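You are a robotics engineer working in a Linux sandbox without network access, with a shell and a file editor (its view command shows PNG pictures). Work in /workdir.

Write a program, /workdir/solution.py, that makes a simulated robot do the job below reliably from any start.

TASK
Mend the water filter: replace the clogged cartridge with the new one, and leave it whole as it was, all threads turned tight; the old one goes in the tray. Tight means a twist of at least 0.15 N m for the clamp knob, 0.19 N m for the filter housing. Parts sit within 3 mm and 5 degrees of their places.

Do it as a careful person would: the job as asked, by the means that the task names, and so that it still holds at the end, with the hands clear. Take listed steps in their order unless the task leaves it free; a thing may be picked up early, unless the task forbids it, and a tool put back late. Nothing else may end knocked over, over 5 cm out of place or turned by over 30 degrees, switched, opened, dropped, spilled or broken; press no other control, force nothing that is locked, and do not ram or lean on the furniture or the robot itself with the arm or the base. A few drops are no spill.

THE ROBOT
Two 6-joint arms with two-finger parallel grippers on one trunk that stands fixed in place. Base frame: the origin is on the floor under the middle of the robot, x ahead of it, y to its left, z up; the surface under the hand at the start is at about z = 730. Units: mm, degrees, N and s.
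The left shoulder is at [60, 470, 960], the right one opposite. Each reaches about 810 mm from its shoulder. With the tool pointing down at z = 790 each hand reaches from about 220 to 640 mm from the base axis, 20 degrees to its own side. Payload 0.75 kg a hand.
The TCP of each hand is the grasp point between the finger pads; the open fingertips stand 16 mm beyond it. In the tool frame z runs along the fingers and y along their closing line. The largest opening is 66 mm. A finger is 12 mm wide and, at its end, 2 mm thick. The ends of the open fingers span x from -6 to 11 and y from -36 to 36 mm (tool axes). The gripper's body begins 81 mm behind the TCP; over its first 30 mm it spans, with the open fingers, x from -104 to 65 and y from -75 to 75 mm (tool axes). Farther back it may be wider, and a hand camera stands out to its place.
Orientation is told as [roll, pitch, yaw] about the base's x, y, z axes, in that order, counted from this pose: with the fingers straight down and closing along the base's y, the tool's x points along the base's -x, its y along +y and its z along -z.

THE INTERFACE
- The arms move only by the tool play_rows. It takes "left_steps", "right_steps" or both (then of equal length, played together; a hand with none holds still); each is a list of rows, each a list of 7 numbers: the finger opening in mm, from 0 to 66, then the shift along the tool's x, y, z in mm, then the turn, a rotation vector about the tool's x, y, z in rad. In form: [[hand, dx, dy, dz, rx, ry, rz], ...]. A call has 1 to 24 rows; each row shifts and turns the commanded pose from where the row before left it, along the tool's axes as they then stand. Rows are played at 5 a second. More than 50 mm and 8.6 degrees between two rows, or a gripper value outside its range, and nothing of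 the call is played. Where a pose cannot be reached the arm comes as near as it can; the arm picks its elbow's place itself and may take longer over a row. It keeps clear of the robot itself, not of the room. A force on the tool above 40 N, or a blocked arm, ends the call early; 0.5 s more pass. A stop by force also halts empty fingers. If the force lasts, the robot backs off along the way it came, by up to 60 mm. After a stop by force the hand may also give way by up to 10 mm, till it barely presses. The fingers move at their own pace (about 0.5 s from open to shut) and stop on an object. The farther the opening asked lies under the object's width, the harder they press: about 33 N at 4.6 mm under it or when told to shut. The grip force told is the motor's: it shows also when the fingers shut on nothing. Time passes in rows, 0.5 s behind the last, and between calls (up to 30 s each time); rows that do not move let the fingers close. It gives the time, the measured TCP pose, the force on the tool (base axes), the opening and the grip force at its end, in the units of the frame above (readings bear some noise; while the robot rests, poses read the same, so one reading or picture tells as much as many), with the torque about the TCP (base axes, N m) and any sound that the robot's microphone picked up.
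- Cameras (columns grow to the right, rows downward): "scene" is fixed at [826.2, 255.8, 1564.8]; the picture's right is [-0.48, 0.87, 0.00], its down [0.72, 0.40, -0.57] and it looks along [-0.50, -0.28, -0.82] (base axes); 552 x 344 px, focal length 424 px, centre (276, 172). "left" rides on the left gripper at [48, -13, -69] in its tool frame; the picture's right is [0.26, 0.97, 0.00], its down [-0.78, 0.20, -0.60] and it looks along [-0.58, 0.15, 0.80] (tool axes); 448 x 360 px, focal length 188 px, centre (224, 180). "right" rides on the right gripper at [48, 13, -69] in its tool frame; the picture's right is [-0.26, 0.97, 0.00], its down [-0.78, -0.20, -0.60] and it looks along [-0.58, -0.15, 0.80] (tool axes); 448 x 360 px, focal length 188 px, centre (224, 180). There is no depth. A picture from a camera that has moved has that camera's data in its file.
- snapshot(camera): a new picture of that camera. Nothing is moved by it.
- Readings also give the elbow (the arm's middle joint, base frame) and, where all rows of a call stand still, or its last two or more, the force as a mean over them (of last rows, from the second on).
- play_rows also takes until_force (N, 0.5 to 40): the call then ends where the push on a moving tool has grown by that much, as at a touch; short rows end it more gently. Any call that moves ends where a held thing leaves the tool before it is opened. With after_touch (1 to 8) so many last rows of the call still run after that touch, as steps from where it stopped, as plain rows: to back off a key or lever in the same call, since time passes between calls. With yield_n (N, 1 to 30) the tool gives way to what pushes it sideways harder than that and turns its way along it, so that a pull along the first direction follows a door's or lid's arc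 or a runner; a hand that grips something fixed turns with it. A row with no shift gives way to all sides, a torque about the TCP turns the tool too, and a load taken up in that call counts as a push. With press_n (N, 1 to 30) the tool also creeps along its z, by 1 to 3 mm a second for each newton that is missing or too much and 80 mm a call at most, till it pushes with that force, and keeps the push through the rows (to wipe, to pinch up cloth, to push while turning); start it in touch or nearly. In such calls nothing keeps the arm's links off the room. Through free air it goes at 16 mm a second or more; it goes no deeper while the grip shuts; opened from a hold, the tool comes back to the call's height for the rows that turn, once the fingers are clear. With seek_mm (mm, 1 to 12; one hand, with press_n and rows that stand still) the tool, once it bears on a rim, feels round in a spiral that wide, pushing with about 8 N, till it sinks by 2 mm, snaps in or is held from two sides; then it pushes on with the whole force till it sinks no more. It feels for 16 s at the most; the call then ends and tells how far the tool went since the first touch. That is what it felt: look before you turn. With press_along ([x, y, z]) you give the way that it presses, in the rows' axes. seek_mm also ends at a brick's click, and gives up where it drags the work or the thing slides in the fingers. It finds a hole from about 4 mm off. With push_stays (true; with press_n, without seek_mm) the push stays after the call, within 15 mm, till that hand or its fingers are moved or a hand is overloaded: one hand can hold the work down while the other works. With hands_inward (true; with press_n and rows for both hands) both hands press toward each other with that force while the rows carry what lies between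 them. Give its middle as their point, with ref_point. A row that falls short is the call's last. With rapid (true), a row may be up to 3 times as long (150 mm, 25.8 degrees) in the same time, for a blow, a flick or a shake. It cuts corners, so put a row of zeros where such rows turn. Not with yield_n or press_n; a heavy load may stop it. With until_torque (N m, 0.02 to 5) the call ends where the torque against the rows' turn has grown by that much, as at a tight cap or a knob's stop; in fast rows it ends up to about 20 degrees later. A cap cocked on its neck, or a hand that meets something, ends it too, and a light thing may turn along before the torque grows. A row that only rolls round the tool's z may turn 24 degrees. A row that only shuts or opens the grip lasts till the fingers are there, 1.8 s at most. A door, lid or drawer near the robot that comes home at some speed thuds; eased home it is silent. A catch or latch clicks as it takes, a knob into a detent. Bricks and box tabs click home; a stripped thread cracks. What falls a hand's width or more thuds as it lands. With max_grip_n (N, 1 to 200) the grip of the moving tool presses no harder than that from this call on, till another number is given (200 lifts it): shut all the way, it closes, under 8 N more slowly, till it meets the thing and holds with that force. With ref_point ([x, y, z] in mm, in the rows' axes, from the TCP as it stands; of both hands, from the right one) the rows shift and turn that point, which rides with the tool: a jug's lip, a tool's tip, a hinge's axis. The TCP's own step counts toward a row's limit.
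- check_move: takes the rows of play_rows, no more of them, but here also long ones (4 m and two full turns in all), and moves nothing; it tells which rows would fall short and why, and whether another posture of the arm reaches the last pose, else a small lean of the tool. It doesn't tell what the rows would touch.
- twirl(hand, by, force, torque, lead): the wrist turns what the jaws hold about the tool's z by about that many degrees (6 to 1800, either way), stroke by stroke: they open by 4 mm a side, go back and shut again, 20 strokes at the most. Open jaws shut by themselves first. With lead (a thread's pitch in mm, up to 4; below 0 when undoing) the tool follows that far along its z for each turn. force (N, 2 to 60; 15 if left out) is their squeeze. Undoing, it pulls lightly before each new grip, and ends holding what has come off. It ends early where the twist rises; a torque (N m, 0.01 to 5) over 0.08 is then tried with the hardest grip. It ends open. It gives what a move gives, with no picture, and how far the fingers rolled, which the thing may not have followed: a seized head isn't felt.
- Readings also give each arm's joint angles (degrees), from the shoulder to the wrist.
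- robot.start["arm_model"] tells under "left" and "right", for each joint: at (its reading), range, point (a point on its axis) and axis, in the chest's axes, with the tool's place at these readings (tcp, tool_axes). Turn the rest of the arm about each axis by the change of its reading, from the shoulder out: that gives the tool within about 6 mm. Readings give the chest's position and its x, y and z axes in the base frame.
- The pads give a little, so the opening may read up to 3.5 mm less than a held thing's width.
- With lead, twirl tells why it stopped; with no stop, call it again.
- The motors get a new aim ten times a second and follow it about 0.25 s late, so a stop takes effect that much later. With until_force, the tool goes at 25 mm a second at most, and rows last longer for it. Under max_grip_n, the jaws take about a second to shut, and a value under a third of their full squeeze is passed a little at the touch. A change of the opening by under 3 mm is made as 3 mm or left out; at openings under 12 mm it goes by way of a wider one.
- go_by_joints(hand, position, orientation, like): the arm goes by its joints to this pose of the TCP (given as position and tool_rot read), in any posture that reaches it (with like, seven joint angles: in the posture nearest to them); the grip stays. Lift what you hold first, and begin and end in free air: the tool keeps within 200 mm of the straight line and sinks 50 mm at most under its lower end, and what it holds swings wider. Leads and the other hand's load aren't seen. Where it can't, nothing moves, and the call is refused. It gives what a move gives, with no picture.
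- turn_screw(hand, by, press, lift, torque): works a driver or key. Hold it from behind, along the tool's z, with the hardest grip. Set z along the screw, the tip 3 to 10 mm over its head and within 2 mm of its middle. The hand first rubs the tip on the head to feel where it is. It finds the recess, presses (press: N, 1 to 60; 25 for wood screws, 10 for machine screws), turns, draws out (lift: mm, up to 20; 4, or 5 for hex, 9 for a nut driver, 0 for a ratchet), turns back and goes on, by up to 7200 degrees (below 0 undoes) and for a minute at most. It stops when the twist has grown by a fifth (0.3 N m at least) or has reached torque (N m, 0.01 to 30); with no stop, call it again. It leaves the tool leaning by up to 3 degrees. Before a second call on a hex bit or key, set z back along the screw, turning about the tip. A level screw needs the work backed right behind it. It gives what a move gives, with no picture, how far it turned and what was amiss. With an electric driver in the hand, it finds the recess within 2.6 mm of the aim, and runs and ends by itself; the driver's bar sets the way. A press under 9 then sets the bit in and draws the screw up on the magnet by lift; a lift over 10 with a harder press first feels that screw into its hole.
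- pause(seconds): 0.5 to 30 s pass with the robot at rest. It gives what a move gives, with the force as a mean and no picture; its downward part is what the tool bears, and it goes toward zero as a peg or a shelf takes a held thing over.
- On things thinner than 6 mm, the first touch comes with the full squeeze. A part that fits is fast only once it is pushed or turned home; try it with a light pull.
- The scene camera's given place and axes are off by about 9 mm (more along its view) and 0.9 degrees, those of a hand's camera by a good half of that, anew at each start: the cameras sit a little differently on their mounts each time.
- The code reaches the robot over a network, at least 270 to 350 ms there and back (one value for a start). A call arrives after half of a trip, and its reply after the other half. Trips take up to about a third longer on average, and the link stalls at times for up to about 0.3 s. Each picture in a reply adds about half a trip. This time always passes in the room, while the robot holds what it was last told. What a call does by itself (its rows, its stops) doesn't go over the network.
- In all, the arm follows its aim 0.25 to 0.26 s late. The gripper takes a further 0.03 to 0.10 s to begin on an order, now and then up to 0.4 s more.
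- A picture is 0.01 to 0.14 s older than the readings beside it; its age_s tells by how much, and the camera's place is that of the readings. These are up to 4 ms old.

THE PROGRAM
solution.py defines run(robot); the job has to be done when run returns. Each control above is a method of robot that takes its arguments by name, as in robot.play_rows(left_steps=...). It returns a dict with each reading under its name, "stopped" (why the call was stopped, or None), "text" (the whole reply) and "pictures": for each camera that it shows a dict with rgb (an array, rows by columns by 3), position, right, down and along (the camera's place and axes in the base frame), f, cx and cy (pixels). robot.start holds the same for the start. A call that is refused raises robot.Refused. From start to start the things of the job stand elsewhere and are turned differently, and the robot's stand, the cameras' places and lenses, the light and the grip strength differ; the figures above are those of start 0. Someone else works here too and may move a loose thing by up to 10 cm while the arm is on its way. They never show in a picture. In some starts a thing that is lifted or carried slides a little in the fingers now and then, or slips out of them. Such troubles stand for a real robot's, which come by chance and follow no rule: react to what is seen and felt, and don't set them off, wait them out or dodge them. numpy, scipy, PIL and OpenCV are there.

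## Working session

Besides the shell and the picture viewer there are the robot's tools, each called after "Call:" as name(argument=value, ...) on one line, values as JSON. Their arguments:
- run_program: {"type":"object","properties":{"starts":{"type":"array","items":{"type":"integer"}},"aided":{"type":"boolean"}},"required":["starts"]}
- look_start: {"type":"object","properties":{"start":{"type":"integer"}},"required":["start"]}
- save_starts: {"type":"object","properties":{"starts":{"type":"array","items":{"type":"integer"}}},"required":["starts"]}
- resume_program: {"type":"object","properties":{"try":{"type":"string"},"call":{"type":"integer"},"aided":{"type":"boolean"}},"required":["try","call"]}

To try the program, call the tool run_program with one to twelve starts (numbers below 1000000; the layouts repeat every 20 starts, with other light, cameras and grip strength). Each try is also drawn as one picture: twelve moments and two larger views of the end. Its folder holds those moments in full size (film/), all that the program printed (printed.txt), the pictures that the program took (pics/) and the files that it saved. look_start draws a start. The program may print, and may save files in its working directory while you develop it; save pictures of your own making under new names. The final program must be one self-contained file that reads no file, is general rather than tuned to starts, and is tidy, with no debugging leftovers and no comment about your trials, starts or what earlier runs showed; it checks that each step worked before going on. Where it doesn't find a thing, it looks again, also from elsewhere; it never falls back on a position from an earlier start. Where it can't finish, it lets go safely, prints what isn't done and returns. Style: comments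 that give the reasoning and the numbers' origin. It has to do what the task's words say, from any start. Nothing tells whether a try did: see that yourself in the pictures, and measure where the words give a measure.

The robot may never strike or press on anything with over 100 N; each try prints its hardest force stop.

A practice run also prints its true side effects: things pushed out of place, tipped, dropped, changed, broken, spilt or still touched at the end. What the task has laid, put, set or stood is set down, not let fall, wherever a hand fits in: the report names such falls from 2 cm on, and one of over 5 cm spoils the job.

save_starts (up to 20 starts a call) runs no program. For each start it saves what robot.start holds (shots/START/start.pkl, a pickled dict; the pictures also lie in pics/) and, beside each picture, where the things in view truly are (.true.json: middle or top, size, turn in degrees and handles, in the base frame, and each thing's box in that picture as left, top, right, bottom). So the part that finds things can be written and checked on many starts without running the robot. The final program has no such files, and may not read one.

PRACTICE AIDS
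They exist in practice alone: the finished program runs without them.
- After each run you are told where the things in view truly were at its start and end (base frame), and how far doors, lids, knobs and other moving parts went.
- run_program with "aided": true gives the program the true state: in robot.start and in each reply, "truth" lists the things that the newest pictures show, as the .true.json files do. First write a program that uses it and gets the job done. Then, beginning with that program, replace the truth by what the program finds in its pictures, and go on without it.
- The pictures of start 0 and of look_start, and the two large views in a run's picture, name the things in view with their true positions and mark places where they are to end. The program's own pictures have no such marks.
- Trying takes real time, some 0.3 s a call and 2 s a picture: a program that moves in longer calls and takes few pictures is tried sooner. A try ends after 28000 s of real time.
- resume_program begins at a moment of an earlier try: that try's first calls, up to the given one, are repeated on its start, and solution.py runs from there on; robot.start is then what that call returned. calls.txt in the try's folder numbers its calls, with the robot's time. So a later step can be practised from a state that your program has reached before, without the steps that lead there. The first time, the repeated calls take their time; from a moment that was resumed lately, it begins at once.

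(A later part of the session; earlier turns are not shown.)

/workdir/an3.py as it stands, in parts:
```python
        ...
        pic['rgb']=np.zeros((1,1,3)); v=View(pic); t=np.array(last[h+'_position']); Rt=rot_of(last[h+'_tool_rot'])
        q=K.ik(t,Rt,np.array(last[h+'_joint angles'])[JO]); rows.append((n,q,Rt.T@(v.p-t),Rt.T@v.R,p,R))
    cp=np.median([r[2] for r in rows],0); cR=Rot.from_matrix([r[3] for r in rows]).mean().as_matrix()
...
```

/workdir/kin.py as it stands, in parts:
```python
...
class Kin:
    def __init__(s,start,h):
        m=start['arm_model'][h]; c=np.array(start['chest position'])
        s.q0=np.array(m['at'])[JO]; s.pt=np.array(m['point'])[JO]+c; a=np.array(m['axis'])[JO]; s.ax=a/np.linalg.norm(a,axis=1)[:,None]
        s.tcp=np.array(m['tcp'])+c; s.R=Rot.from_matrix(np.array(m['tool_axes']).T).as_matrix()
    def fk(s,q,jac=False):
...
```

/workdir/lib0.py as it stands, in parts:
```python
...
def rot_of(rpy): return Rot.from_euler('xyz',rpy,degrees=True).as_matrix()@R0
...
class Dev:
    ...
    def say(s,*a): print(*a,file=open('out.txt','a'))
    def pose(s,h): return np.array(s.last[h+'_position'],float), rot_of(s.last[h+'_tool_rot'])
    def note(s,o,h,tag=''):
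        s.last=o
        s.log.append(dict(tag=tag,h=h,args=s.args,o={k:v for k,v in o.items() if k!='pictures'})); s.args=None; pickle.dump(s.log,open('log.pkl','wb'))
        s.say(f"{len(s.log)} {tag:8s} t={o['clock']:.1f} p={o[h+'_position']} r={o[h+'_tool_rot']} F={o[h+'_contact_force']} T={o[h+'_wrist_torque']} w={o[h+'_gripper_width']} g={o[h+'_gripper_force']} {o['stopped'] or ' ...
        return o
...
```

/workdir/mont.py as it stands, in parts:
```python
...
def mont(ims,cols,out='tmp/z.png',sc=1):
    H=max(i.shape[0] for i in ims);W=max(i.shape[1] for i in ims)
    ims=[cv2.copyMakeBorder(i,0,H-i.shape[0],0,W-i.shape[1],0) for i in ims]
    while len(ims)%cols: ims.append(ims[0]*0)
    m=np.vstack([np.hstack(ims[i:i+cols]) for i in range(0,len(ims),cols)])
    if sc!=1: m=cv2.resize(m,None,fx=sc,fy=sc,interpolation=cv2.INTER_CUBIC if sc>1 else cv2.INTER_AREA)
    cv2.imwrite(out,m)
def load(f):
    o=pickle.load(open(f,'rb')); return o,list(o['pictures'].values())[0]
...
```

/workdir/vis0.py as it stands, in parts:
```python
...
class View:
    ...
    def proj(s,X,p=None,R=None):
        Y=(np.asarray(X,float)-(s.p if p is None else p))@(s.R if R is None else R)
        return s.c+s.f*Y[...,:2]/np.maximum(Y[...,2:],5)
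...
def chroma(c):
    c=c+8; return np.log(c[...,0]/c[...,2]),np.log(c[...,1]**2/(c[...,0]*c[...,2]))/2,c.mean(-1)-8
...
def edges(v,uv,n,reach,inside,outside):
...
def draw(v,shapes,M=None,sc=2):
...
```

View /workdir/tmp/z.png

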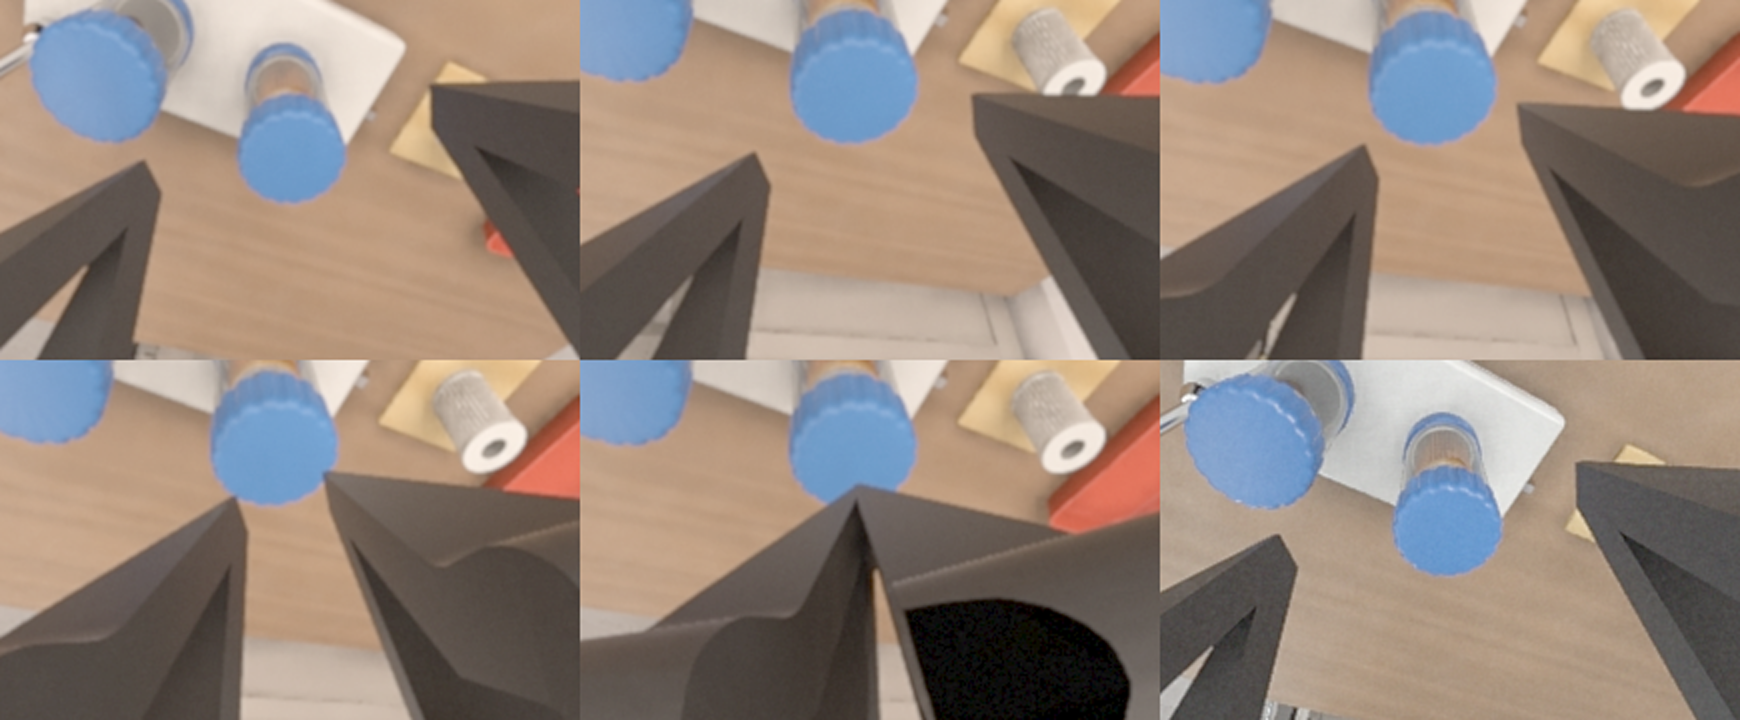

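```bash
cd /workdir; cat > an4.py <<'E'
from lib0 import *; from vis0 import *; from mont import *
G0=dict(x1=8,yo=1,x3=-4,x4=-16,y4=0,x5=14,y5=10,yi=0.,y2=0.)
def lines(G,w):
    L=[]
    for s in (1,-1):
        P=lambda x,y,z:np.array([x,s*(w/2+G['yi']+y),z])
        L+=[(P(G['x5'],G['y5'],-9),P(G['x1'],G['yo'],16),.0,.9),(P(G['x1'],G['y2'],16),P(G['x3'],0,16),.2,.85),(P(G['x3'],0,16),P(G['x4'],G['y4'],-24),.08,1)]
    return L
def samples(G,w):
    X=[];Dd=[]
    for k,(a,b,t0,t1) in enumerate(lines(G,w)):
        t=np.linspace(t0,t1,8 if k%3==1 else 16)[:,None]; X.append(a+(b-a)*t); Dd.append(np.tile((b-a)/np.linalg.norm(b-a)*(1 if k<3 else -1),(len(t),1)))
    return np.vstack(X),np.vstack(Dd)
def fdark(c): u,g,l=chroma(c); return (l<75)&(u>-.45)&(u<.6)
def bright(c): return c.max(-1)>85
def meas(v,G,w,reach):
    X,Dd=samples(G,w); uv=v.proj(X); d=v.proj(X+Dd)-uv; n=np.c_[-d[:,1],d[:,0]]/np.linalg.norm(d,axis=1)[:,None]
    e,ok=edges(v,uv,n,reach,fdark,bright); return ok,n,uv+e[:,None]*n
def toolview(pic,last,h):
    v=View(pic); t=np.array(last[h+'_position']); Rt=rot_of(last[h+'_tool_rot']); v.p=Rt.T@(v.p-t); v.R=Rt.T@v.R; return v
sets=[]
for i in range(20):
    st=pickle.load(open(f'shots/{i}/start.pkl','rb'))
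    for h in ('left','right'): sets.append([(toolview(st['pictures'][h],st,h),st[h+'_gripper_width'])])
for h,k in (('left',0),('right',1)): print(h,np.mean([s[0][0].p for s in sets[k::2]],0),np.std([s[0][0].p for s in sets[k::2]],0),np.mean([s[0][0].R for s in sets[k::2]],0).T.round(4).tolist())
for s in '458':
    S=sets[int(s)*2+1]
    for n in (12,20,21,22):
        o,pic=load(f'runs/003_start{s}/s_{n:03d}_right.pkl'); v=View(pic); v.p,v.R=S[0][0].p,S[0][0].R; S.append((v,o['last']['right_gripper_width']))
nom=[(S[0][0].p.copy(),S[0][0].R.copy()) for S in sets]; X=np.zeros((40,6)); G=dict(G0); keys=list(G)
def res(S,M,G,x,k):
    return np.concatenate([((v.proj(samples(G,w)[0],nom[k][0]+x[:3],rv(np.radians(x[3:]))@nom[k][1])-q)*n).sum(1)[ok] for (v,w),(ok,n,q) in zip(S,M)])
PR=np.r_[[1/4]*3,[1/.4]*3]*.6
for it,reach in enumerate([25,25,15,10,6,4,3,3,2,2]):
    A=np.eye(len(keys))*.01;B=np.zeros(len(keys)); Ms=[]; er=[]
    for k,S in enumerate(sets):
        M=[meas(v,G,w,reach) for v,w in S]; Ms.append(M); fs=max(.4,reach/5)
        X[k]=least_squares(lambda x:np.r_[res(S,M,G,x,k),x*PR],X[k],loss='soft_l1',f_scale=fs).x
        for v,w in S: v.p=nom[k][0]+X[k,:3]; v.R=rv(np.radians(X[k,3:]))@nom[k][1]
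        r=res(S,M,G,X[k],k); w=1/np.sqrt(1+(r/fs)**2); er.append((len(r),np.median(abs(r))))
        Jd=np.array([(res(S,M,{**G,a:G[a]+.05},X[k],k)-r)/.05*w for a in keys]).T; Jc=np.array([(res(S,M,G,X[k]+e,k)-r)/.02*w for e in np.eye(6)*.02]).T
        Jd=np.vstack([Jd,np.zeros((6,len(keys)))]); Jc=np.vstack([Jc,np.diag(PR)]); rr=np.r_[r*w,X[k]*PR]
        Q=np.linalg.qr(Jc)[0]; Jd-=Q@(Q.T@Jd); A+=Jd.T@Jd; B+=Jd.T@rr
    if it<9:
        for a,d in zip(keys,-np.linalg.solve(A,B)): G[a]+=d
print({k:round(float(x),2) for k,x in G.items()}); print(np.array(er).T); print('mean',X[0::2].mean(0),X[1::2].mean(0),'std',X.std(0)); print(X[[9,11,17]])
ims=[]
for k,j in [(0,0),(3,0),(11,3),(20,0)]:
    v,w=sets[k][j]; im=draw(v,[],sc=3)
    for u in v.proj(samples(G,w)[0]): cv2.circle(im,tuple(np.round((u+.5)*3-.5).astype(int).tolist()),1,(0,0,255),-1)
    ims.append(im[270:690,270:1100])
mont(ims,2)
E
python3 an4.py
```

```text
left [ 47.7  -12.6  -69.15] [0.51 0.39 0.47] [[0.2557, 0.9668, -0.0003], [-0.7757, 0.205, -0.5968], [-0.577, 0.1528, 0.8024]]
right [ 47.8   12.71 -68.53] [0.59 0.67 0.21] [[-0.2561, 0.9666, -0.0], [-0.7757, -0.2055, -0.5967], [-0.5768, -0.1528, 0.8024]]
{'x1': 7.17, 'yo': 2.43, 'x3': -2.42, 'x4': -16.84, 'y4': 3.98, 'x5': 12.37, 'y5': 12.95, 'yi': 0.05, 'y2': 0.04}
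[[ 80.    80.    80.    78.    80.    80.    80.    80.    79.   399.    78.   398.    80.    78.    79.    80.    80.   398.    80.    80.    80.    80.    80.    76.    79.    80.    80.    80.
   80.    80.    80.    80.    80.    73.    80.    80.    80.    80.    80.    80.  ]
 [  0.09   0.08   0.08   0.09   0.09   0.06   0.09   0.09   0.09   0.08   0.08   0.08   0.1    0.08   0.09   0.08   0.09   0.12   0.06   0.13   0.13   0.11   0.1    0.1    0.09   0.07   0.08   0.07
    0.09   0.07   0.09   0.08   0.08   0.07   0.09   0.07   0.1    0.06   0.09   0.26]]
mean [ 0.27 -0.67 -2.53  0.05 -0.1  -0.14] [-0.27  0.68 -0.35  0.16  0.08  0.01] std [4.27 3.13 6.23 0.3  0.21 0.36]
[[-5.32 -1.   -4.26  0.3  -0.02  0.27]
 [-8.43 -6.04  3.56  0.32  0.3   0.72]
 [-6.8  -0.46  8.94  0.79  0.11 -0.18]]
```

View /workdir/tmp/z.png

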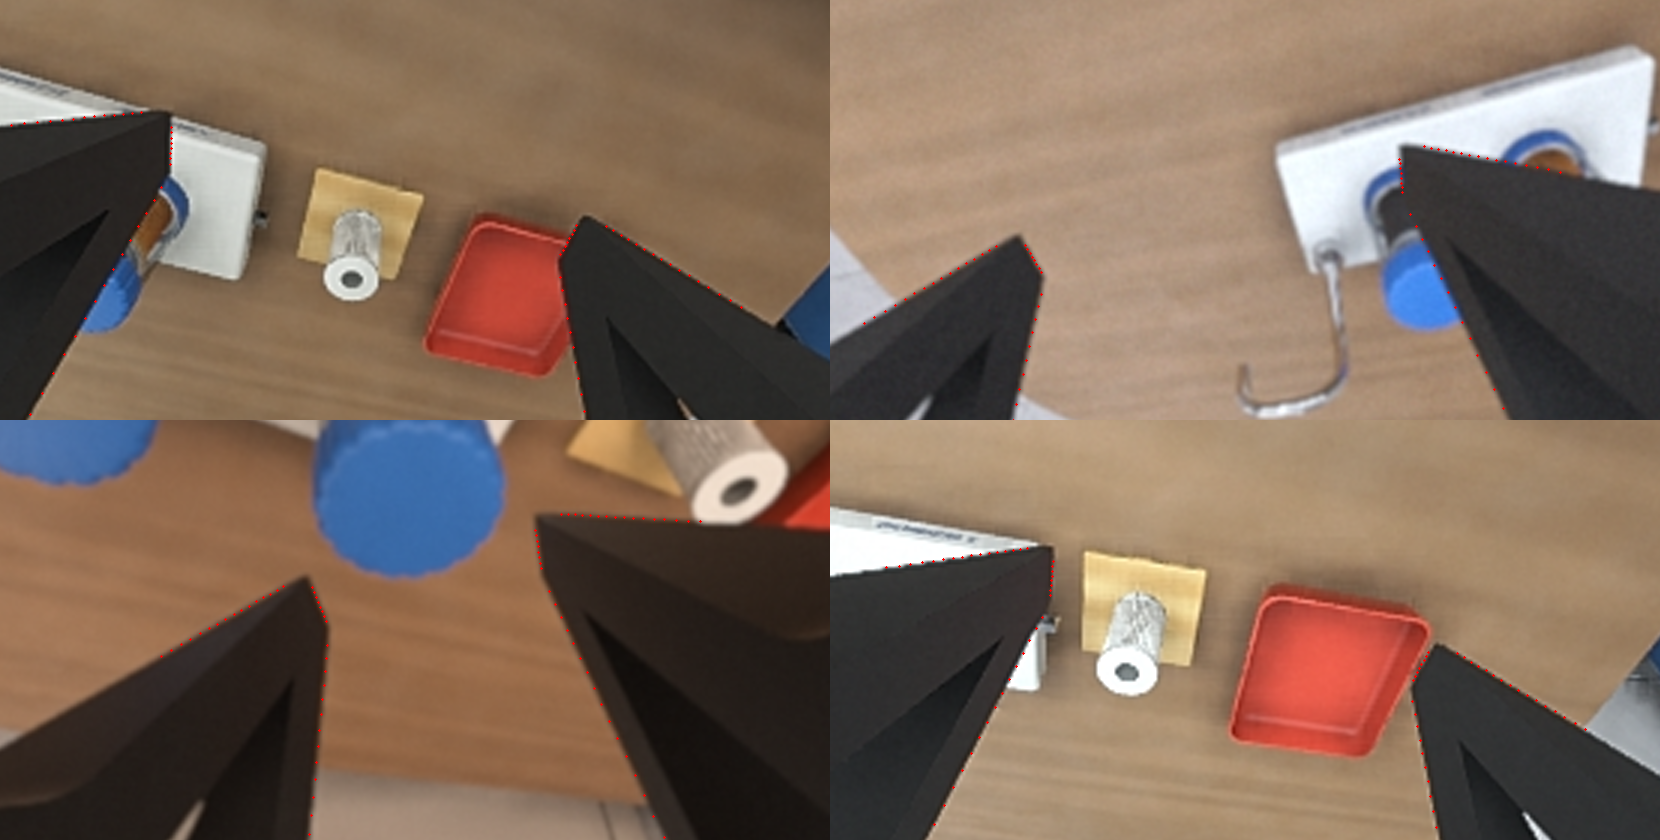

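```bash
cd /workdir
cat > core.py <<'E'
import cv2
import numpy as np
from scipy.optimize import least_squares
from scipy.spatial.transform import Rotation

UP = np.array([0.0, 0.0, 1.0])
TABLE = 730.0


# ---------------------------------------------------------------- geometry

def turn(vector):
    """Rotation matrix of a rotation vector (rad)."""
    return cv2.Rodrigues(np.asarray(vector, float))[0]


def rotvec(matrix):
    return Rotation.from_matrix(matrix).as_rotvec()


def about_z(degrees):
    return turn(UP * np.radians(degrees))


def tool_axes(rpy):
    """The tool's axes (columns) for a [roll, pitch, yaw] reading."""
    return Rotation.from_euler("xyz", rpy, degrees=True).as_matrix() @ np.diag([-1.0, 1.0, -1.0])


def leaning(yaw, lean):
    """Tool axes with a level closing line and the fingers leaning out toward `yaw`."""
    return tool_axes([0.0, -lean, yaw])


def heading(vector):
    return float(np.degrees(np.arctan2(vector[1], vector[0])))


def at_height(point, z):
    return np.array([point[0], point[1], z], float)


def rings(profile, count=48):
    """Points on the rims (radius, height) of a body of revolution."""
    a = np.arange(count) * 2 * np.pi / count
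    return np.vstack([np.c_[r * np.cos(a), r * np.sin(a), np.full(count, z)] for r, z in profile])


def slab(x0, x1, y0, y1, z0, z1, corner, bevel=0.0):
    """Points on a box with rounded corners and rounded top edges."""
    points = []
    middles = [(x1 - corner, y1 - corner), (x0 + corner, y1 - corner),
               (x0 + corner, y0 + corner), (x1 - corner, y0 + corner)]
    for k, (x, y) in enumerate(middles):
        for a in np.radians(90 * k + np.array([0, 30, 60, 90])):
            for z, inset in [(z0, 0), (z1 - bevel, 0), (z1 - 0.3 * bevel, 0.3 * bevel), (z1, bevel)]:
                points.append([x + (corner - inset) * np.cos(a), y + (corner - inset) * np.sin(a), z])
    return np.array(points)


# ---------------------------------------------------------------- colours

def tone(c):
    """Warmth (log red/blue), greenness and brightness: ratios, so that shade changes them little."""
    c = c + 8.0
    log = np.log(c)
    return log[..., 0] - log[..., 2], log[..., 1] - (log[..., 0] + log[..., 2]) / 2, c.mean(-1) - 8.0


def blue(c):
    warm, _, light = tone(c)
    return (warm < -0.45) & (light > 25)


def white(c):
    warm, green, light = tone(c)
    return (abs(warm) < 0.27) & (abs(green) < 0.12) & (light > 85)


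def wood(c):
    warm, _, light = tone(c)
    return (warm > 0.3) & (light > 45)


def finger(c):
    warm, _, light = tone(c)
    return (light < 75) & (warm > -0.45) & (warm < 0.6)


def lit(c):
    return c.max(-1) > 85


def behind_blue(c):
    return ~blue(c) & (c.mean(-1) > 55)


# ---------------------------------------------------------------- pictures

class View:
    """A picture and the pose (p, R) of the camera that took it."""

    def __init__(self, picture):
        self.rgb = picture["rgb"].astype(np.float32)
        self.p = np.array(picture["position"], float)
        self.R = Rotation.from_matrix(np.array([picture[k] for k in ("right", "down", "along")]).T).as_matrix()
        self.f = picture["f"]
        self.centre = np.array([picture["cx"], picture["cy"]]) - 0.5    # pixel middles are whole numbers

    def project(self, points):
        local = (np.asarray(points, float) - self.p) @ self.R
        return self.centre + self.f * local[..., :2] / np.maximum(local[..., 2:], 5.0)

    def on_level(self, pixels, z):
        """Where the rays of these pixels meet the level plane at height z."""
        pixels = np.asarray(pixels, float)
        ray = np.concatenate([(pixels - self.centre) / self.f, np.ones(pixels.shape[:-1] + (1,))], -1) @ self.R.T
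        return self.p + ray * ((z - self.p[2]) / ray[..., 2:])

    def colours(self, pixels):
        """Colours at a 2-D array of pixel places, and which of them lie in the picture."""
        u, v = pixels[..., 0].astype(np.float32), pixels[..., 1].astype(np.float32)
        rows, columns = self.rgb.shape[:2]
        inside = (u > 0) & (u < columns - 1) & (v > 0) & (v < rows - 1)
        return cv2.remap(self.rgb, u, v, cv2.INTER_LINEAR, borderMode=cv2.BORDER_REPLICATE), inside

    def edges(self, pixels, normals, reach, inner, outer):
        """Sub-pixel offsets along the normals to a step from the colour `inner` to `outer`."""
        t = np.arange(-reach - 3, reach + 3.01, 0.5)
        c, seen = self.colours(pixels[:, None] + t[None, :, None] * normals[:, None])
        t = t[5:-5]
        allowed = inner(c[:, :-10]) & outer(c[:, 10:]) & seen[:, :-10] & seen[:, 10:]
        step = np.linalg.norm(c[:, 7:-3] - c[:, 3:-7], axis=2) * allowed
        best = np.argmax(step * (1 - 0.5 * abs(t) / (reach + 1)), axis=1)
        row = np.arange(len(pixels))
        # The share of the outer colour, summed over 5 px, places the edge whatever the blur.
        part = c[row[:, None], best[:, None] + np.arange(11)]
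        low = part[:, :2].mean(1)
        rise = part[:, -2:].mean(1) - low
        share = ((part - low[:, None]) * rise[:, None]).sum(2) / np.maximum((rise * rise).sum(1), 1)[:, None]
        return t[best] + (5.5 - np.clip(share, 0, 1).sum(1)) / 2, step[row, best] > 8

    def outline(self, points, gap=2.5):
        """3-D samples on the silhouette of a convex body, `gap` px apart, and their outward normals."""
        uv = self.project(points)
        a = cv2.convexHull(uv.astype(np.float32), returnPoints=False)[:, 0]
        b = np.roll(a, -1)
        side = uv[b] - uv[a]
        length = np.maximum(np.linalg.norm(side, axis=1), 1e-9)
        run = np.r_[0, np.cumsum(length)]
        t = np.linspace(0, run[-1], int(np.clip(run[-1] / gap, 8, 600)), endpoint=False)
        k = np.clip(np.searchsorted(run, t, "right") - 1, 0, len(a) - 1)
        share = (t - run[k]) / length[k]
        depth = np.maximum((points - self.p) @ self.R[:, 2], 5.0)
        share = share * depth[a[k]] / (share * depth[a[k]] + (1 - share) * depth[b[k]])
        samples = points[a[k]] + share[:, None] * (points[b[k]] - points[a[k]])
        return samples, np.c_[side[k, 1], -side[k, 0]] / length[k, None]

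    def match(self, shapes, reach, p=np.zeros(3), R=np.eye(3)):
        """Silhouette samples of a thing at the pose (p, R), in its own frame, with their normals and edges."""
        found = []
        for points, inner, outer in shapes:
            samples, normals = self.outline(points @ R.T + p)
            pixels = self.project(samples)
            offset, ok = self.edges(pixels, normals, reach, inner, outer)
            found.append(np.c_[(samples - p) @ R, normals, pixels + offset[:, None] * normals][ok])
        return np.vstack(found)

    def misfit(self, matches, p=np.zeros(3), R=np.eye(3)):
        return ((self.project(matches[:, :3] @ R.T + p) - matches[:, 5:]) * matches[:, 3:5]).sum(1)


def robust_fit(match, misfit, start, root_info, reaches):
    """Fit parameters to picture edges, searching ever closer round the outline.

    match(x, reach) pairs the model with edges and misfit(x, matches) gives their distances in px.
    root_info weighs the departure from `start`. Returns the parameters, their information
    matrix and the last distances.
    """
    x = np.array(start, float)
    for reach in reaches:
        matches = match(x, reach)
        scale = max(0.5, reach / 4)
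        # Neighbouring samples share their errors, so each counts as if it were 1.5 px off.
        sigma = max(1.5, reach / 2)
        for _ in range(3):
            r = misfit(x, matches)
            weight = 1 / np.sqrt(1 + (r / scale) ** 2) / sigma
            jacobian = np.array([(misfit(x + d, matches) - r) / 0.01 for d in np.eye(len(x)) * 0.01]).T
            a = np.vstack([jacobian * weight[:, None], root_info])
            x = x - np.linalg.lstsq(a, np.r_[r * weight, root_info @ (x - start)], rcond=None)[0]
    return x, a.T @ a, misfit(x, matches)


# ---------------------------------------------------------------- the arms

# The three straight silhouette edges of a fingertip, in tool axes with y counted from the inner face:
# outer side, tip, inner side. Measured from the hand cameras' pictures at several openings.
FINGER_EDGES = np.array([[[12.4, 13.0, -9.0], [7.7, 3.5, 13.5]],
                         [[5.3, 0.1, 16.0], [-1.0, 0.1, 16.0]],
                         [[-3.6, 0.4, 12.8], [-16.8, 4.0, -24.0]]])
REAL_JOINTS = [0, 1, 3, 4, 5, 6]            # the model's third joint is a dummy
# Half the band (degrees) in which friction holds each joint against its command; from free moves.
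STICK = np.array([0.15, 1.14, 0.58, 0.15, 0.3, 0.25])


class Arm:
    """One arm: its kinematics, what the pictures have taught about its errors, and its moves."""

    def __init__(self, robot, name):
        self.robot, self.name = robot, name
        start = robot.start
        model, chest = start["arm_model"][name], np.array(start["chest position"])
        self.q0 = np.array(model["at"])[REAL_JOINTS]
        self.points = np.array(model["point"])[REAL_JOINTS] + chest
        axes = np.array(model["axis"])[REAL_JOINTS]
        self.axes = axes / np.linalg.norm(axes, axis=1)[:, None]
        self.tcp0 = np.array(model["tcp"]) + chest
        self.axes0 = Rotation.from_matrix(np.array(model["tool_axes"]).T).as_matrix()
        self.shoulder = self.points[1]
        self.q = self.q0
        self.take(start)
        self.opening = 66.0
        self.command = self.forward(self.q)         # rows are relative, so the command has to be tracked
        self.sag = np.zeros(6)                      # middle of each joint's friction band
        self.way = np.zeros(6)                      # which way each joint was last driven
        view = View(start["pictures"][name])
        p, R = self.command
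        self.given_mount = R.T @ (view.p - p), R.T @ view.R
        self.mount = self.given_mount
        # Errors of the readings: six joint offsets (degrees) and a shift (mm), kept by a Kalman filter.
        self.error = np.zeros(9)
        self.doubt = np.diag([3.0, 1.0, 1.0, 3.0, 3.0, 3.0, 20.0, 20.0, 10.0]) ** 2
        self.seen_at = self.q

    def forward(self, q, with_jacobian=False):
        R, t, axes, points = np.eye(3), np.zeros(3), [], []
        for axis, point, angle in zip(self.axes, self.points, np.radians(q - self.q0)):
            axes.append(R @ axis)
            points.append(R @ point + t)
            step = turn(axis * angle)
            t = t + R @ (point - step @ point)
            R = R @ step
        p = R @ self.tcp0 + t
        if with_jacobian:
            return p, R @ self.axes0, np.vstack([np.cross(axes, p - np.array(points)).T, np.transpose(axes)])
        return p, R @ self.axes0

    def inverse(self, p, R, q):
        q = np.array(q, float)
        for _ in range(40):
            here, axes, jacobian = self.forward(q, True)
            step = np.degrees(np.linalg.solve(jacobian, np.r_[p - here, rotvec(R @ axes.T)]))
            q += step * min(1.0, 12 / max(abs(step).max(), 1e-9))
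            if abs(step).max() < 1e-3:
                return q
        raise ValueError("the %s arm cannot reach %s" % (self.name, np.round(p)))

    def take(self, reply):
        """Keep a reply's readings. The pose is told more finely than the joints, so they come from it."""
        self.reply = reply
        self.width = reply[self.name + "_gripper_width"]
        self.q = self.inverse(np.array(reply[self.name + "_position"]), tool_axes(reply[self.name + "_tool_rot"]),
                              np.array(reply[self.name + "_joint angles"])[REAL_JOINTS])

    def pose(self, q=None, error=None):
        """The true pose of the tool at these joint readings."""
        error = self.error if error is None else error
        p, R = self.forward((self.q if q is None else q) + error[:6])
        return p + error[6:], R

    def joints_for(self, p, R, near):
        return self.inverse(p - self.error[6:], R, near + self.error[:6]) - self.error[:6]

    def bearing(self, point):
        return heading(point - self.shoulder)

    # ---- seeing

    def picture(self):
        """A picture of the hand's camera, placed where the camera is believed to be."""
        view = View(self.robot.snapshot(camera=self.name)["pictures"][self.name])
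        R = view.R @ self.given_mount[1].T
        self.q = self.inverse(view.p - R @ self.given_mount[0], R, self.q)
        self.place_camera(view, self.error)
        return view

    def place_camera(self, view, error):
        p, R = self.pose(error=error)
        view.p, view.R = p + R @ self.mount[0], R @ self.mount[1]

    def find_mount(self, views):
        """Find how the camera really sits on the hand, from the open fingers in its pictures."""
        share = np.linspace(0, 1, 14)[:, None]
        half = np.vstack([a + share * (b - a) for a, b in FINGER_EDGES]) + [0, self.width / 2, 0]
        along = np.repeat(FINGER_EDGES[:, 1] - FINGER_EDGES[:, 0], len(share), axis=0) / 50
        samples = np.vstack([half, half * [1, -1, 1]])
        along = np.vstack([along, along * [-1, 1, -1]])

        def mount(x):
            return self.given_mount[0] + x[:3], turn(np.radians(x[3:])) @ self.given_mount[1]

        def match(x, reach):
            found = []
            for view in views:
                view.p, view.R = mount(x)
                pixels = view.project(samples)
                side = view.project(samples + along) - pixels
                normals = np.c_[-side[:, 1], side[:, 0]] / np.linalg.norm(side, axis=1)[:, None]
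                offset, ok = view.edges(pixels, normals, reach, finger, lit)
                found.append(np.c_[samples, normals, pixels + offset[:, None] * normals][ok])
            return np.vstack(found)

        def misfit(x, matches):
            views[0].p, views[0].R = mount(x)
            return views[0].misfit(matches)

        # The mount is told to be off by some 5 mm and half a degree.
        x, _, r = robust_fit(match, misfit, np.zeros(6), np.diag([1 / 15] * 3 + [1.0] * 3), (30, 20, 10, 5, 3, 2))
        self.mount = mount(x)
        return (abs(r) < 0.7).sum() / len(samples) / len(views)

    def sight(self, view, shapes, reaches=(6, 3, 2)):
        """Correct the arm's errors by a picture of things whose places are known. Gives the edges that fit."""
        # The errors change with the posture: by about 1 mm and 0.15 degrees over a move of 20 degrees.
        moved = min(1.5, 0.3 + abs(self.q - self.seen_at)[:5].max() / 20)
        doubt = self.doubt + np.diag(np.array([0.02, 0.05, 0.05, 0.15, 0.15, 0.15, 0.7, 0.7, 1.0]) * moved) ** 2

        def match(x, reach):
            self.place_camera(view, x)
            return view.match(shapes, reach)

        def misfit(x, matches):
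            self.place_camera(view, x)
            return view.misfit(matches)

        x, info, r = robust_fit(match, misfit, self.error, np.linalg.cholesky(np.linalg.inv(doubt)).T, reaches)
        good = int((abs(r) < 0.8).sum())
        if good >= 25 and good > 0.6 * len(r):
            self.error, self.doubt, self.seen_at = x, np.linalg.inv(info), self.q
        else:
            good = 0
        self.place_camera(view, self.error)
        return good

    # ---- moving

    def play(self, commands, **options):
        """Play joint commands as rows, one row each."""
        for first in range(0, len(commands), 24):
            rows = []
            p, R = self.command
            for q in commands[first:first + 24]:
                p2, R2 = self.forward(q)
                rows.append([float(v) for v in (self.opening, *(R.T @ (p2 - p)), *rotvec(R.T @ R2))])
                p, R = p2, R2
            self.take(self.robot.play_rows(**{self.name + "_steps": rows}, **options))
            self.command = p, R
            if self.reply["stopped"]:
                self.command = self.forward(self.q)
                return

    def follow(self, poses, rest=1, **options):
        """Go through true poses, a row each. Each joint is led by its friction band so that it keeps up."""
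        q, commands = self.q, []
        for p, R in poses:
            following = self.joints_for(p, R, q)
            change = following - q
            self.way = np.where(abs(change) > 0.02, np.sign(change), self.way)
            q = following
            commands.append(q + self.sag + STICK * self.way)
        self.play(commands + commands[-1:] * rest, **options)
        return q

    def line(self, p, R, step=20.0):
        """Poses on the straight way to (p, R): `step` mm and 5 degrees apart at most."""
        here, axes = self.pose()
        swing = rotvec(R @ axes.T)
        count = int(np.ceil(max(1, np.linalg.norm(p - here) / step, np.degrees(np.linalg.norm(swing)) / 5)))
        return [(here + (p - here) * s, turn(swing * s) @ axes) for s in np.arange(1, count + 1) / count]

    def move(self, p, R=None, step=20.0, within=None):
        """Go straight to a true pose through free air; with `within` (mm), correct till it is that near."""
        p = np.asarray(p, float)
        R = self.pose()[1] if R is None else R
        for _ in range(5):
            before = self.q
            aim = self.follow(self.line(p, R, step))
            # A joint that has come along sits at the edge of its band, which shows where the band lies.
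            came = (self.q - before) * self.way > 0.15
            self.sag = np.where(came, self.sag + 0.7 * (aim - self.q), self.sag)
            if within is None or np.linalg.norm(self.pose()[0] - p) < within:
                break

    def grip(self, opening, **options):
        self.opening = float(opening)
        self.take(self.robot.play_rows(**{self.name + "_steps": [[self.opening, 0, 0, 0, 0, 0, 0]]}, **options))
E
cat > dev.py <<'E'

# ======== dev only
import pickle, os, sys, time, traceback
np.set_printoptions(precision=1, suppress=True, linewidth=200)
def say(*a): print(*a,file=open('out.txt','a'))
class Log:
    def __init__(s,robot,n=0):
        s.r=robot; s.start=robot.start; s.Refused=robot.Refused; s.n=n; s.log=[]; s.last=robot.start; s.arms={}
        pickle.dump(robot.start,open('start.pkl','wb'))
    def __getattr__(s,name):
        if name.startswith('__'): raise AttributeError(name)
        def call(**k):
            o=getattr(s.r,name)(**k); s.n+=1
            if name=='snapshot':
                o2=dict(o); o2['last']={a:b for a,b in s.last.items() if a!='pictures'}
                a=s.arms.get(k['camera'])
                if a: o2['arm']={x:y for x,y in a.__dict__.items() if x not in('robot','reply')}
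                pickle.dump(o2,open(f"s_{s.n:03d}_{k['camera']}.pkl",'wb')); print(s.n,'snap',k['camera'],file=open('calls.log','a'))
            elif 'clock' in o:
                s.last=o; h=k.get('hand') or ('left' if 'left_steps' in k else 'right')
                ex={a:b for a,b in o.items() if a not in s.start and a!='truth' and 'elbow' not in a and 'allow' not in a and 'mean' not in a}
                print(f"{s.n} {name[:5]} {h[0]} t={o['clock']:.0f} p={o[h+'_position']} r={o[h+'_tool_rot']} F={o[h+'_contact_force']} T={o[h+'_wrist_torque']} w={o[h+'_gripper_width']} g={o[h+'_gripper_force']} {o['stopped'] or ''} {ex or ''}".replace(', ',','),file=open('calls.log','a'))
                pickle.dump((s.n,name,k,{a:b for a,b in o.items() if a!='pictures'}),open('log.pkl','ab'))
            return o
        return call
def save_state(log,name,arms,**more):
    pickle.dump((log.n,{a.name:{x:y for x,y in a.__dict__.items() if x!='robot'} for a in arms},more),open(f'state_{name}.pkl','wb')); say('STATE',name,'call',log.n)
def load_state(robot,path):
    n,arms,more=pickle.load(open(path,'rb')); log=Log(robot,n); out={}
    for k,d in arms.items():
        a=Arm.__new__(Arm); a.__dict__.update(d); a.robot=log; out[k]=a; log.arms[k]=a
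    return log,out,more
def truth(o,name,near=None):
    ts=[x for x in o['truth'] if x['name']==name]
    if near is not None: ts.sort(key=lambda x:np.linalg.norm(np.array(x['centre'][:2])-near[:2]))
    return ts[0] if ts else None
def filter_shapes(c,c2,housing=True):
    R=about_z(heading(c-c2)-90); T=lambda P:P@R.T+at_height(c,0); S=[]
    for y in (0,-100)[0 if housing else 1:]:
        S.append((T(rings([(28.7,864.6),(28.7,884)])+[0,y,0]),blue,behind_blue)); S.append((T(rings([(28.6,764.4),(28.6,776)])+[0,y,0]),blue,white))
    S.append((T(slab(-60,61.5,-187,77,730,762,4.8,4.8)),white,wood)); return S
def show(a,tag=''):
    p,R=a.pose(); o=a.reply; h=a.name; e=Rotation.from_matrix(R@np.diag([-1.,1,-1])).as_euler('xyz',degrees=True)
    say(a.robot.n,tag,h[0],'p',p,'r',e,'F',np.array(o[h+'_contact_force']),'T',o[h+'_wrist_torque'],'w',a.width,'g',o[h+'_gripper_force'],o['stopped'] or '',[l for l in o['text'].split('\n') if not l.startswith(('left','right','chest','clock'))] or '')
E
cat > mk.sh <<'E'
#!/bin/sh
cat core.py dev.py "$@" > solution.py && python3 -m py_compile solution.py
E
chmod +x mk.sh
cat > e3.py <<'E'
def run(robot):
    log=Log(robot); r=Arm(log,'right'); l=Arm(log,'left'); log.arms=dict(left=l,right=r)
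    c=np.array(truth(robot.start,'clogged cartridge')['centre']); c2=np.array(truth(robot.start,'carbon block')['centre']); S=filter_shapes(c,c2)
    b=r.bearing(c); u=about_z(b)@[1,0,0]
    l.move([300,300,1050],leaning(0,0))
    r.move(at_height(c-60*u,990),leaning(b,0)); v=r.picture()
    say(r.find_mount([v,View(robot.start['pictures']['right'])]), r.mount[0]-r.given_mount[0])
    say(r.sight(v,S,(25,12,6,3,2)),r.error)
    r.move(at_height(c-40*u,960),leaning(b-30,0),within=1); show(r); say(r.sight(r.picture(),S),r.error)
    r.move(at_height(c,915),leaning(b,0),within=.7); show(r); say(r.sight(r.picture(),S),r.error)
    r.move(at_height(c,905),leaning(b,0),within=.7); show(r); 
    r.move(at_height(c,876),leaning(b,0),step=6); show(r); say(r.sight(r.picture(),S),r.error); show(r)
    save_state(log,'a',[l,r],c=c,c2=c2)
    r.grip(0); show(r,'grip'); r.picture()
    r.grip(66); show(r,'open')
    for k in range(6):
        o=log.twirl(hand='right',by=-180,force=30,lead=-3); r.take(o); show(r,'twirl'); say(truth(log.snapshot(camera='scene'),'filter housing',c))
        if r.width<62: break
    r.picture()
E
./mk.sh e3.py
```

```text
(no output)
```

Call:
run_program(starts=[5], aided=true)

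```text
start 5: the program ran to its end; ended at 259 s after 37 calls; force stops 0; side effects: none; picture: runs/004_start5/film.png
truly, at the start (base frame, mm): water filter base middle [483.0, -227.0, 828.0], turned -92.0 degrees; new cartridge middle [475.0, 20.0, 774.0], turned -90.0 degrees; seal plate middle [486.0, -150.0, 844.0], turned -92.0 degrees; carbon block middle [482.0, -250.0, 800.0], turned -92.0 degrees; seal plate middle [482.0, -250.0, 844.0], turned -92.0 degrees; filter housing middle [486.0, -150.0, 824.0], turned -92.0 degrees; filter housing middle [482.0, -250.0, 824.0], turned -92.0 degrees; clogged cartridge middle [486.0, -150.0, 800.0], turned -92.0 degrees; filter scrap top [498.0, 185.0, 734.0], turned -89.0 degrees; cartridge board middle [475.0, 20.0, 734.0], turned -90.0 degrees; tray middle [498.0, 185.0, 746.0], turned -89.0 degrees
truly, at the end (base frame, mm): water filter base middle [483.0, -227.0, 828.0], turned -92.0 degrees; new cartridge middle [475.0, 20.0, 774.0], turned -90.0 degrees; seal plate middle [486.0, -150.0, 844.0], turned -92.0 degrees; carbon block middle [482.0, -250.0, 800.0], turned -92.0 degrees; seal plate middle [482.0, -250.0, 844.0], turned -92.0 degrees; filter housing middle [486.0, -150.0, 834.0], turned -107.0 degrees; filter housing middle [482.0, -250.0, 824.0], turned -92.0 degrees; clogged cartridge middle [486.0, -150.0, 800.0], turned -92.0 degrees; filter scrap top [498.0, 185.0, 734.0], turned -89.0 degrees; cartridge board middle [475.0, 20.0, 734.0], turned -90.0 degrees; tray middle [498.0, 185.0, 746.0], turned -89.0 degrees
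```

```bash
cd /workdir; cat $(ls -d runs/* | tail -1)/out.txt
```

```text
0.9880952380952381 [-8.3 -6.1  3.5]
335 [ 0.2 -0.2 -0.2  0.2 -1.8  0.4 -6.4 -0.9 -0.2]
8  r p [ 454.6 -173.4  962.3] r [-0.  -0.   6.9] F [-5.1 -4.  -0.1] T [-0.05, 0.08, -0.01] w 66.0 g 0.0  
329 [ 0.7 -0.3 -0.3  0.2 -1.9  1.1 -3.8 -4.5 -1.6]
13  r p [ 486.4 -149.9  915.3] r [ 0.1  0.  36.8] F [ 0.1  0.1 -3.2] T [-0.02, -0.04, 0.02] w 66.0 g 0.1  
305 [  0.2   0.5  -0.4   0.   -2.6   0.6 -10.1  -3.2   4.4]
19  r p [ 485.8 -148.7  904.4] r [-0.  -0.1 37.2] F [ 5.6  2.4 -1.8] T [-0.09, 0.16, -0.04] w 66.0 g 0.2  
20  r p [ 487.4 -149.8  877.2] r [ 0.1 -0.4 36.9] F [2.2 2.4 3.4] T [-0.15, 0.08, 0.03] w 66.0 g 0.1  
253 [ 0.2  0.4 -0.6 -0.1 -2.4  0.7 -9.9 -3.4  2.8]
21  r p [ 487.8 -149.4  876.6] r [-0.1 -0.4 36.8] F [2.2 2.4 3.4] T [-0.15, 0.08, 0.03] w 66.0 g 0.1  
STATE a call 21
22 grip r p [ 487.3 -149.6  875.6] r [ 0.1 -0.4 36.8] F [-6.7 -3.7  3. ] T [0.3, -0.15, 0.12] w 55.9 g 29.9  
24 open r p [ 487.6 -150.   875.5] r [-0.1 -0.4 36.8] F [ 0.3 -0.2 -0.1] T [-0.03, 0.05, 0.0] w 66.0 g 0.0  
25 twirl r p [ 485.3 -150.2  860.1] r [  1.2   0.5 140.6] F [5.2 3.8 0.4] T [-0.14, 0.14, -0.01] w 66.0 g 0.1  ['fingers rolled: -180.0', 'strokes: 5']
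{'name': 'filter housing', 'centre': [486.0, -150.0, 826.0], 'size': [58.0, 58.0, 120.0], 'yaw': 83.0, 'tilt': 0, 'foot_top_z': [766.0, 886.0]}
27 twirl r p [ 486.  -151.4  858.6] r [  0.8   0.4 139.5] F [5.2 4.3 1. ] T [-0.12, 0.15, 0.02] w 66.0 g 0.1  ['fingers rolled: -180.0', 'strokes: 2']
{'name': 'filter housing', 'centre': [486.0, -150.0, 828.0], 'size': [58.0, 58.0, 120.0], 'yaw': -98.0, 'tilt': 0, 'foot_top_z': [768.0, 888.0]}
29 twirl r p [ 484.4 -149.6  844.8] r [ -0.1   0.8 152.8] F [ 4.9  4.6 -0.4] T [-0.13, 0.12, -0.03] w 66.0 g 0.0  ['fingers rolled: -180.0', 'strokes: 4']
{'name': 'filter housing', 'centre': [486.0, -150.0, 830.0], 'size': [58.0, 58.0, 120.0], 'yaw': 79.0, 'tilt': 0, 'foot_top_z': [770.0, 890.0]}
31 twirl r p [ 484.8 -150.7  841.4] r [  0.    0.9 150.8] F [-3.9 -3.3 -1.4] T [0.11, -0.13, 0.02] w 66.0 g 0.1  ['fingers rolled: -180.0', 'strokes: 2']
{'name': 'filter housing', 'centre': [486.0, -150.0, 832.0], 'size': [58.0, 58.0, 120.0], 'yaw': -103.0, 'tilt': 0, 'foot_top_z': [772.0, 892.0]}
33 twirl r p [ 484.4 -150.3  843.2] r [ -0.3   1.2 149.2] F [-0.4  0.4  0.1] T [0.05, 0.03, 0.03] w 66.0 g 0.0  ['fingers rolled: -180.0', 'strokes: 2']
{'name': 'filter housing', 'centre': [486.0, -150.0, 834.0], 'size': [58.0, 58.0, 120.0], 'yaw': 76.0, 'tilt': 0, 'foot_top_z': [774.0, 894.0]}
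35 twirl r p [ 481.2 -149.8  846.4] r [ -0.2   0.9 157.1] F [-4.6 -3.5 -0.6] T [0.07, -0.12, -0.04] w 66.0 g 0.1  ['fingers rolled: -180.0', 'strokes: 2']
{'name': 'filter housing', 'centre': [486.0, -150.0, 834.0], 'size': [58.0, 58.0, 120.0], 'yaw': -107.0, 'tilt': 0, 'foot_top_z': [774.0, 894.0]}
```

```bash
cd /workdir
cat > e4.py <<'E'
def run(robot):
    log,A,m=load_state(robot,'/workdir/runs/004_start5/state_a.pkl'); r=A['right']; c=m['c']; b=r.bearing(c); u=about_z(b)@[1,0,0]
    r.grip(0); p,R=r.pose()
    for d in (5,10,15,20,25):
        r.follow([(p-u*d,R)]*2); show(r,f'pull{d}')
    say(truth(log.snapshot(camera='scene'),'water filter base'))
    r.follow([(p,R)]*2); show(r)
    for d in (1,2,3,4,5,6,8,10):
        r.follow([(p,about_z(-d)@R)]*2); show(r,f'tight{d}')
        if abs(r.reply['right_wrist_torque'][2])>.7: break
    say(truth(log.snapshot(camera='scene'),'filter housing',c))
    for d in (0,2,4,6,8,10,15,20,30,40,60):
        r.follow([(p,about_z(d)@R)]*2); show(r,f'undo{d}')
    say(truth(log.snapshot(camera='scene'),'filter housing',c))
E
./mk.sh e4.py
```

```text
(no output)
```

Call:
resume_program(try="runs/004_start5", call=21, aided=true)

```text
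start 5: the program crashed; ended at 60 s after 23 calls; force stops 0; side effects: filter housing is still touched; picture: runs/005_start5/film.png
truly, at the start (base frame, mm): water filter base middle [483.0, -227.0, 828.0], turned -92.0 degrees; new cartridge middle [475.0, 20.0, 774.0], turned -90.0 degrees; seal plate middle [486.0, -150.0, 844.0], turned -92.0 degrees; carbon block middle [482.0, -250.0, 800.0], turned -92.0 degrees; seal plate middle [482.0, -250.0, 844.0], turned -92.0 degrees; filter housing middle [486.0, -150.0, 824.0], turned -92.0 degrees; filter housing middle [482.0, -250.0, 824.0], turned -92.0 degrees; clogged cartridge middle [486.0, -150.0, 800.0], turned -92.0 degrees; filter scrap top [498.0, 185.0, 734.0], turned -89.0 degrees; cartridge board middle [475.0, 20.0, 734.0], turned -90.0 degrees; tray middle [498.0, 185.0, 746.0], turned -89.0 degrees
truly, at the end (base frame, mm): water filter base middle [478.0, -226.0, 828.0], turned -92.0 degrees; new cartridge middle [475.0, 20.0, 774.0], turned -90.0 degrees; carbon block middle [477.0, -249.0, 800.0], turned -92.0 degrees; seal plate middle [477.0, -249.0, 844.0], turned -92.0 degrees; filter housing middle [481.0, -149.0, 825.0], turned -67.0 degrees; filter housing middle [477.0, -249.0, 824.0], turned -92.0 degrees; clogged cartridge middle [481.0, -149.0, 800.0], turned -92.0 degrees; filter scrap top [498.0, 185.0, 734.0], turned -89.0 degrees; cartridge board middle [475.0, 20.0, 734.0], turned -90.0 degrees; tray middle [498.0, 185.0, 746.0], turned -89.0 degrees
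Traceback (most recent call last):
  File "solution.py", line 454, in run
    r.follow([(p,about_z(d)@R)]*2); show(r,f'undo{d}')
    ~~~~~~~~^^^^^^^^^^^^^^^^^^^^^^
  File "solution.py", line 372, in follow
    self.play(commands + commands[-1:] * rest, **options)
    ~~~~~~~~~^^^^^^^^^^^^^^^^^^^^^^^^^^^^^^^^^^^^^^^^^^^^
  File "solution.py", line 357, in play
    self.take(self.robot.play_rows(**{self.name + "_steps": rows}, **options))
              ~~~~~~~~~~~~~~~~~~~~^^^^^^^^^^^^^^^^^^^^^^^^^^^^^^^^^^^^^^^^^^^
  File "solution.py", line 410, in call
    o=getattr(s.r,name)(**k); s.n+=1
Refused: row 1 steps farther than a row can; nothing moved
```

```bash
cd /workdir; cat $(ls -d runs/* | tail -1)/out.txt
```

```text
23 pull5 r p [ 486.4 -149.8  875.5] r [ 0.1 -1.5 36.9] F [17.6 14.7 -2.5] T [-0.36, -0.05, 0.04] w 55.9 g 29.9  
24 pull10 r p [ 479.7 -149.4  875.5] r [ 0.1 -1.2 38.3] F [20.4 17.5 -3.5] T [-0.04, -0.01, 0.45] w 56.1 g 30.2  
25 pull15 r p [ 476.2 -150.2  875.6] r [ 0.2 -1.8 38.5] F [19.8 18.6 -4.4] T [-0.03, 0.11, 0.38] w 56.2 g 30.2  
26 pull20 r p [ 471.5 -153.8  875.8] r [ 0.2 -1.4 38.4] F [19.1 18.  -4.3] T [0.03, 0.0, 0.44] w 56.2 g 30.0  
27 pull25 r p [ 467.6 -154.9  875.7] r [ 0.2 -1.8 38.5] F [16.7 17.4 -4.6] T [-0.18, 0.05, 0.43] w 56.4 g 29.9  
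{'name': 'water filter base', 'centre': [471.0, -231.0, 828.0], 'size': [328.0, 120.0, 196.0], 'yaw': -88.0, 'tilt': 0, 'foot_top_z': [730.0, 926.0]}
29  r p [ 480.7 -149.1  876.5] r [ 0.3  1.1 37.4] F [-24.5 -16.1   3.3] T [0.46, 0.2, 0.21] w 55.9 g 29.6  
30 tight1 r p [ 480.5 -149.3  876.3] r [ 0.3  1.1 37.4] F [-9.4 -2.7 14.7] T [-0.25, 0.34, 0.33] w 55.9 g 29.2  
31 tight2 r p [ 480.8 -148.9  876.5] r [ 0.3  1.  37.4] F [-21.2 -14.6   5. ] T [0.1, 0.61, 0.62] w 55.9 g 29.9  
32 tight3 r p [ 482.5 -148.3  875.8] r [ 0.1  0.5 36.4] F [-7.3 -3.5 10.6] T [-0.19, 0.11, 0.5] w 55.9 g 29.6  
33 tight4 r p [ 482.7 -148.1  875.8] r [ 0.1  0.5 36.4] F [-19.2 -12.5   5.4] T [0.15, 0.22, 0.79] w 55.9 g 29.5  
{'name': 'filter housing', 'centre': [481.0, -149.0, 824.0], 'size': [58.0, 58.0, 120.0], 'yaw': -92.0, 'tilt': 0, 'foot_top_z': [764.0, 884.0]}
35 undo0 r p [ 482.5 -148.3  875.6] r [ 0.1  0.3 36.8] F [3.  5.3 2.1] T [-0.22, 0.24, -0.12] w 55.9 g 29.9  
36 undo2 r p [ 483.6 -146.7  875.7] r [ 0.2  0.3 39.7] F [-21.2 -13.5   2.1] T [0.07, -0.07, 0.11] w 55.2 g 27.1  
37 undo4 r p [ 483.4 -146.9  875.4] r [ 0.1 -0.1 40.3] F [5.1 7.4 0.8] T [-0.43, 0.17, -0.23] w 55.0 g 27.3  
38 undo6 r p [ 483.8 -146.4  875.6] r [ 0.3 -0.1 41.9] F [-20.5 -11.3   1.5] T [0.18, -0.09, -0.38] w 55.0 g 27.1  
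39 undo8 r p [ 483.5 -146.5  875.4] r [ 0.3 -0.1 43.6] F [4.  6.  0.4] T [-0.03, 0.07, -0.42] w 54.9 g 26.3  
40 undo10 r p [ 483.6 -146.2  875.6] r [ 0.3 -0.1 46.1] F [-14.7  -6.3   1.5] T [-0.4, 0.03, -0.39] w 54.9 g 26.8  
41 undo15 r p [ 483.5 -146.2  875.5] r [ 0.4 -0.2 51.2] F [-16.1  -8.    4. ] T [-0.21, 0.0, -0.3] w 54.9 g 26.5  
42 undo20 r p [ 483.4 -146.   875.7] r [ 0.4 -0.1 56. ] F [-19.1 -11.2   1.4] T [0.3, -0.11, -0.28] w 54.9 g 26.3  
43 undo30 r p [ 483.  -145.5  876. ] r [ 0.6 -0.1 66.6] F [-18.6 -10.4   2.9] T [-0.11, 0.03, -0.16] w 54.9 g 26.1  
```

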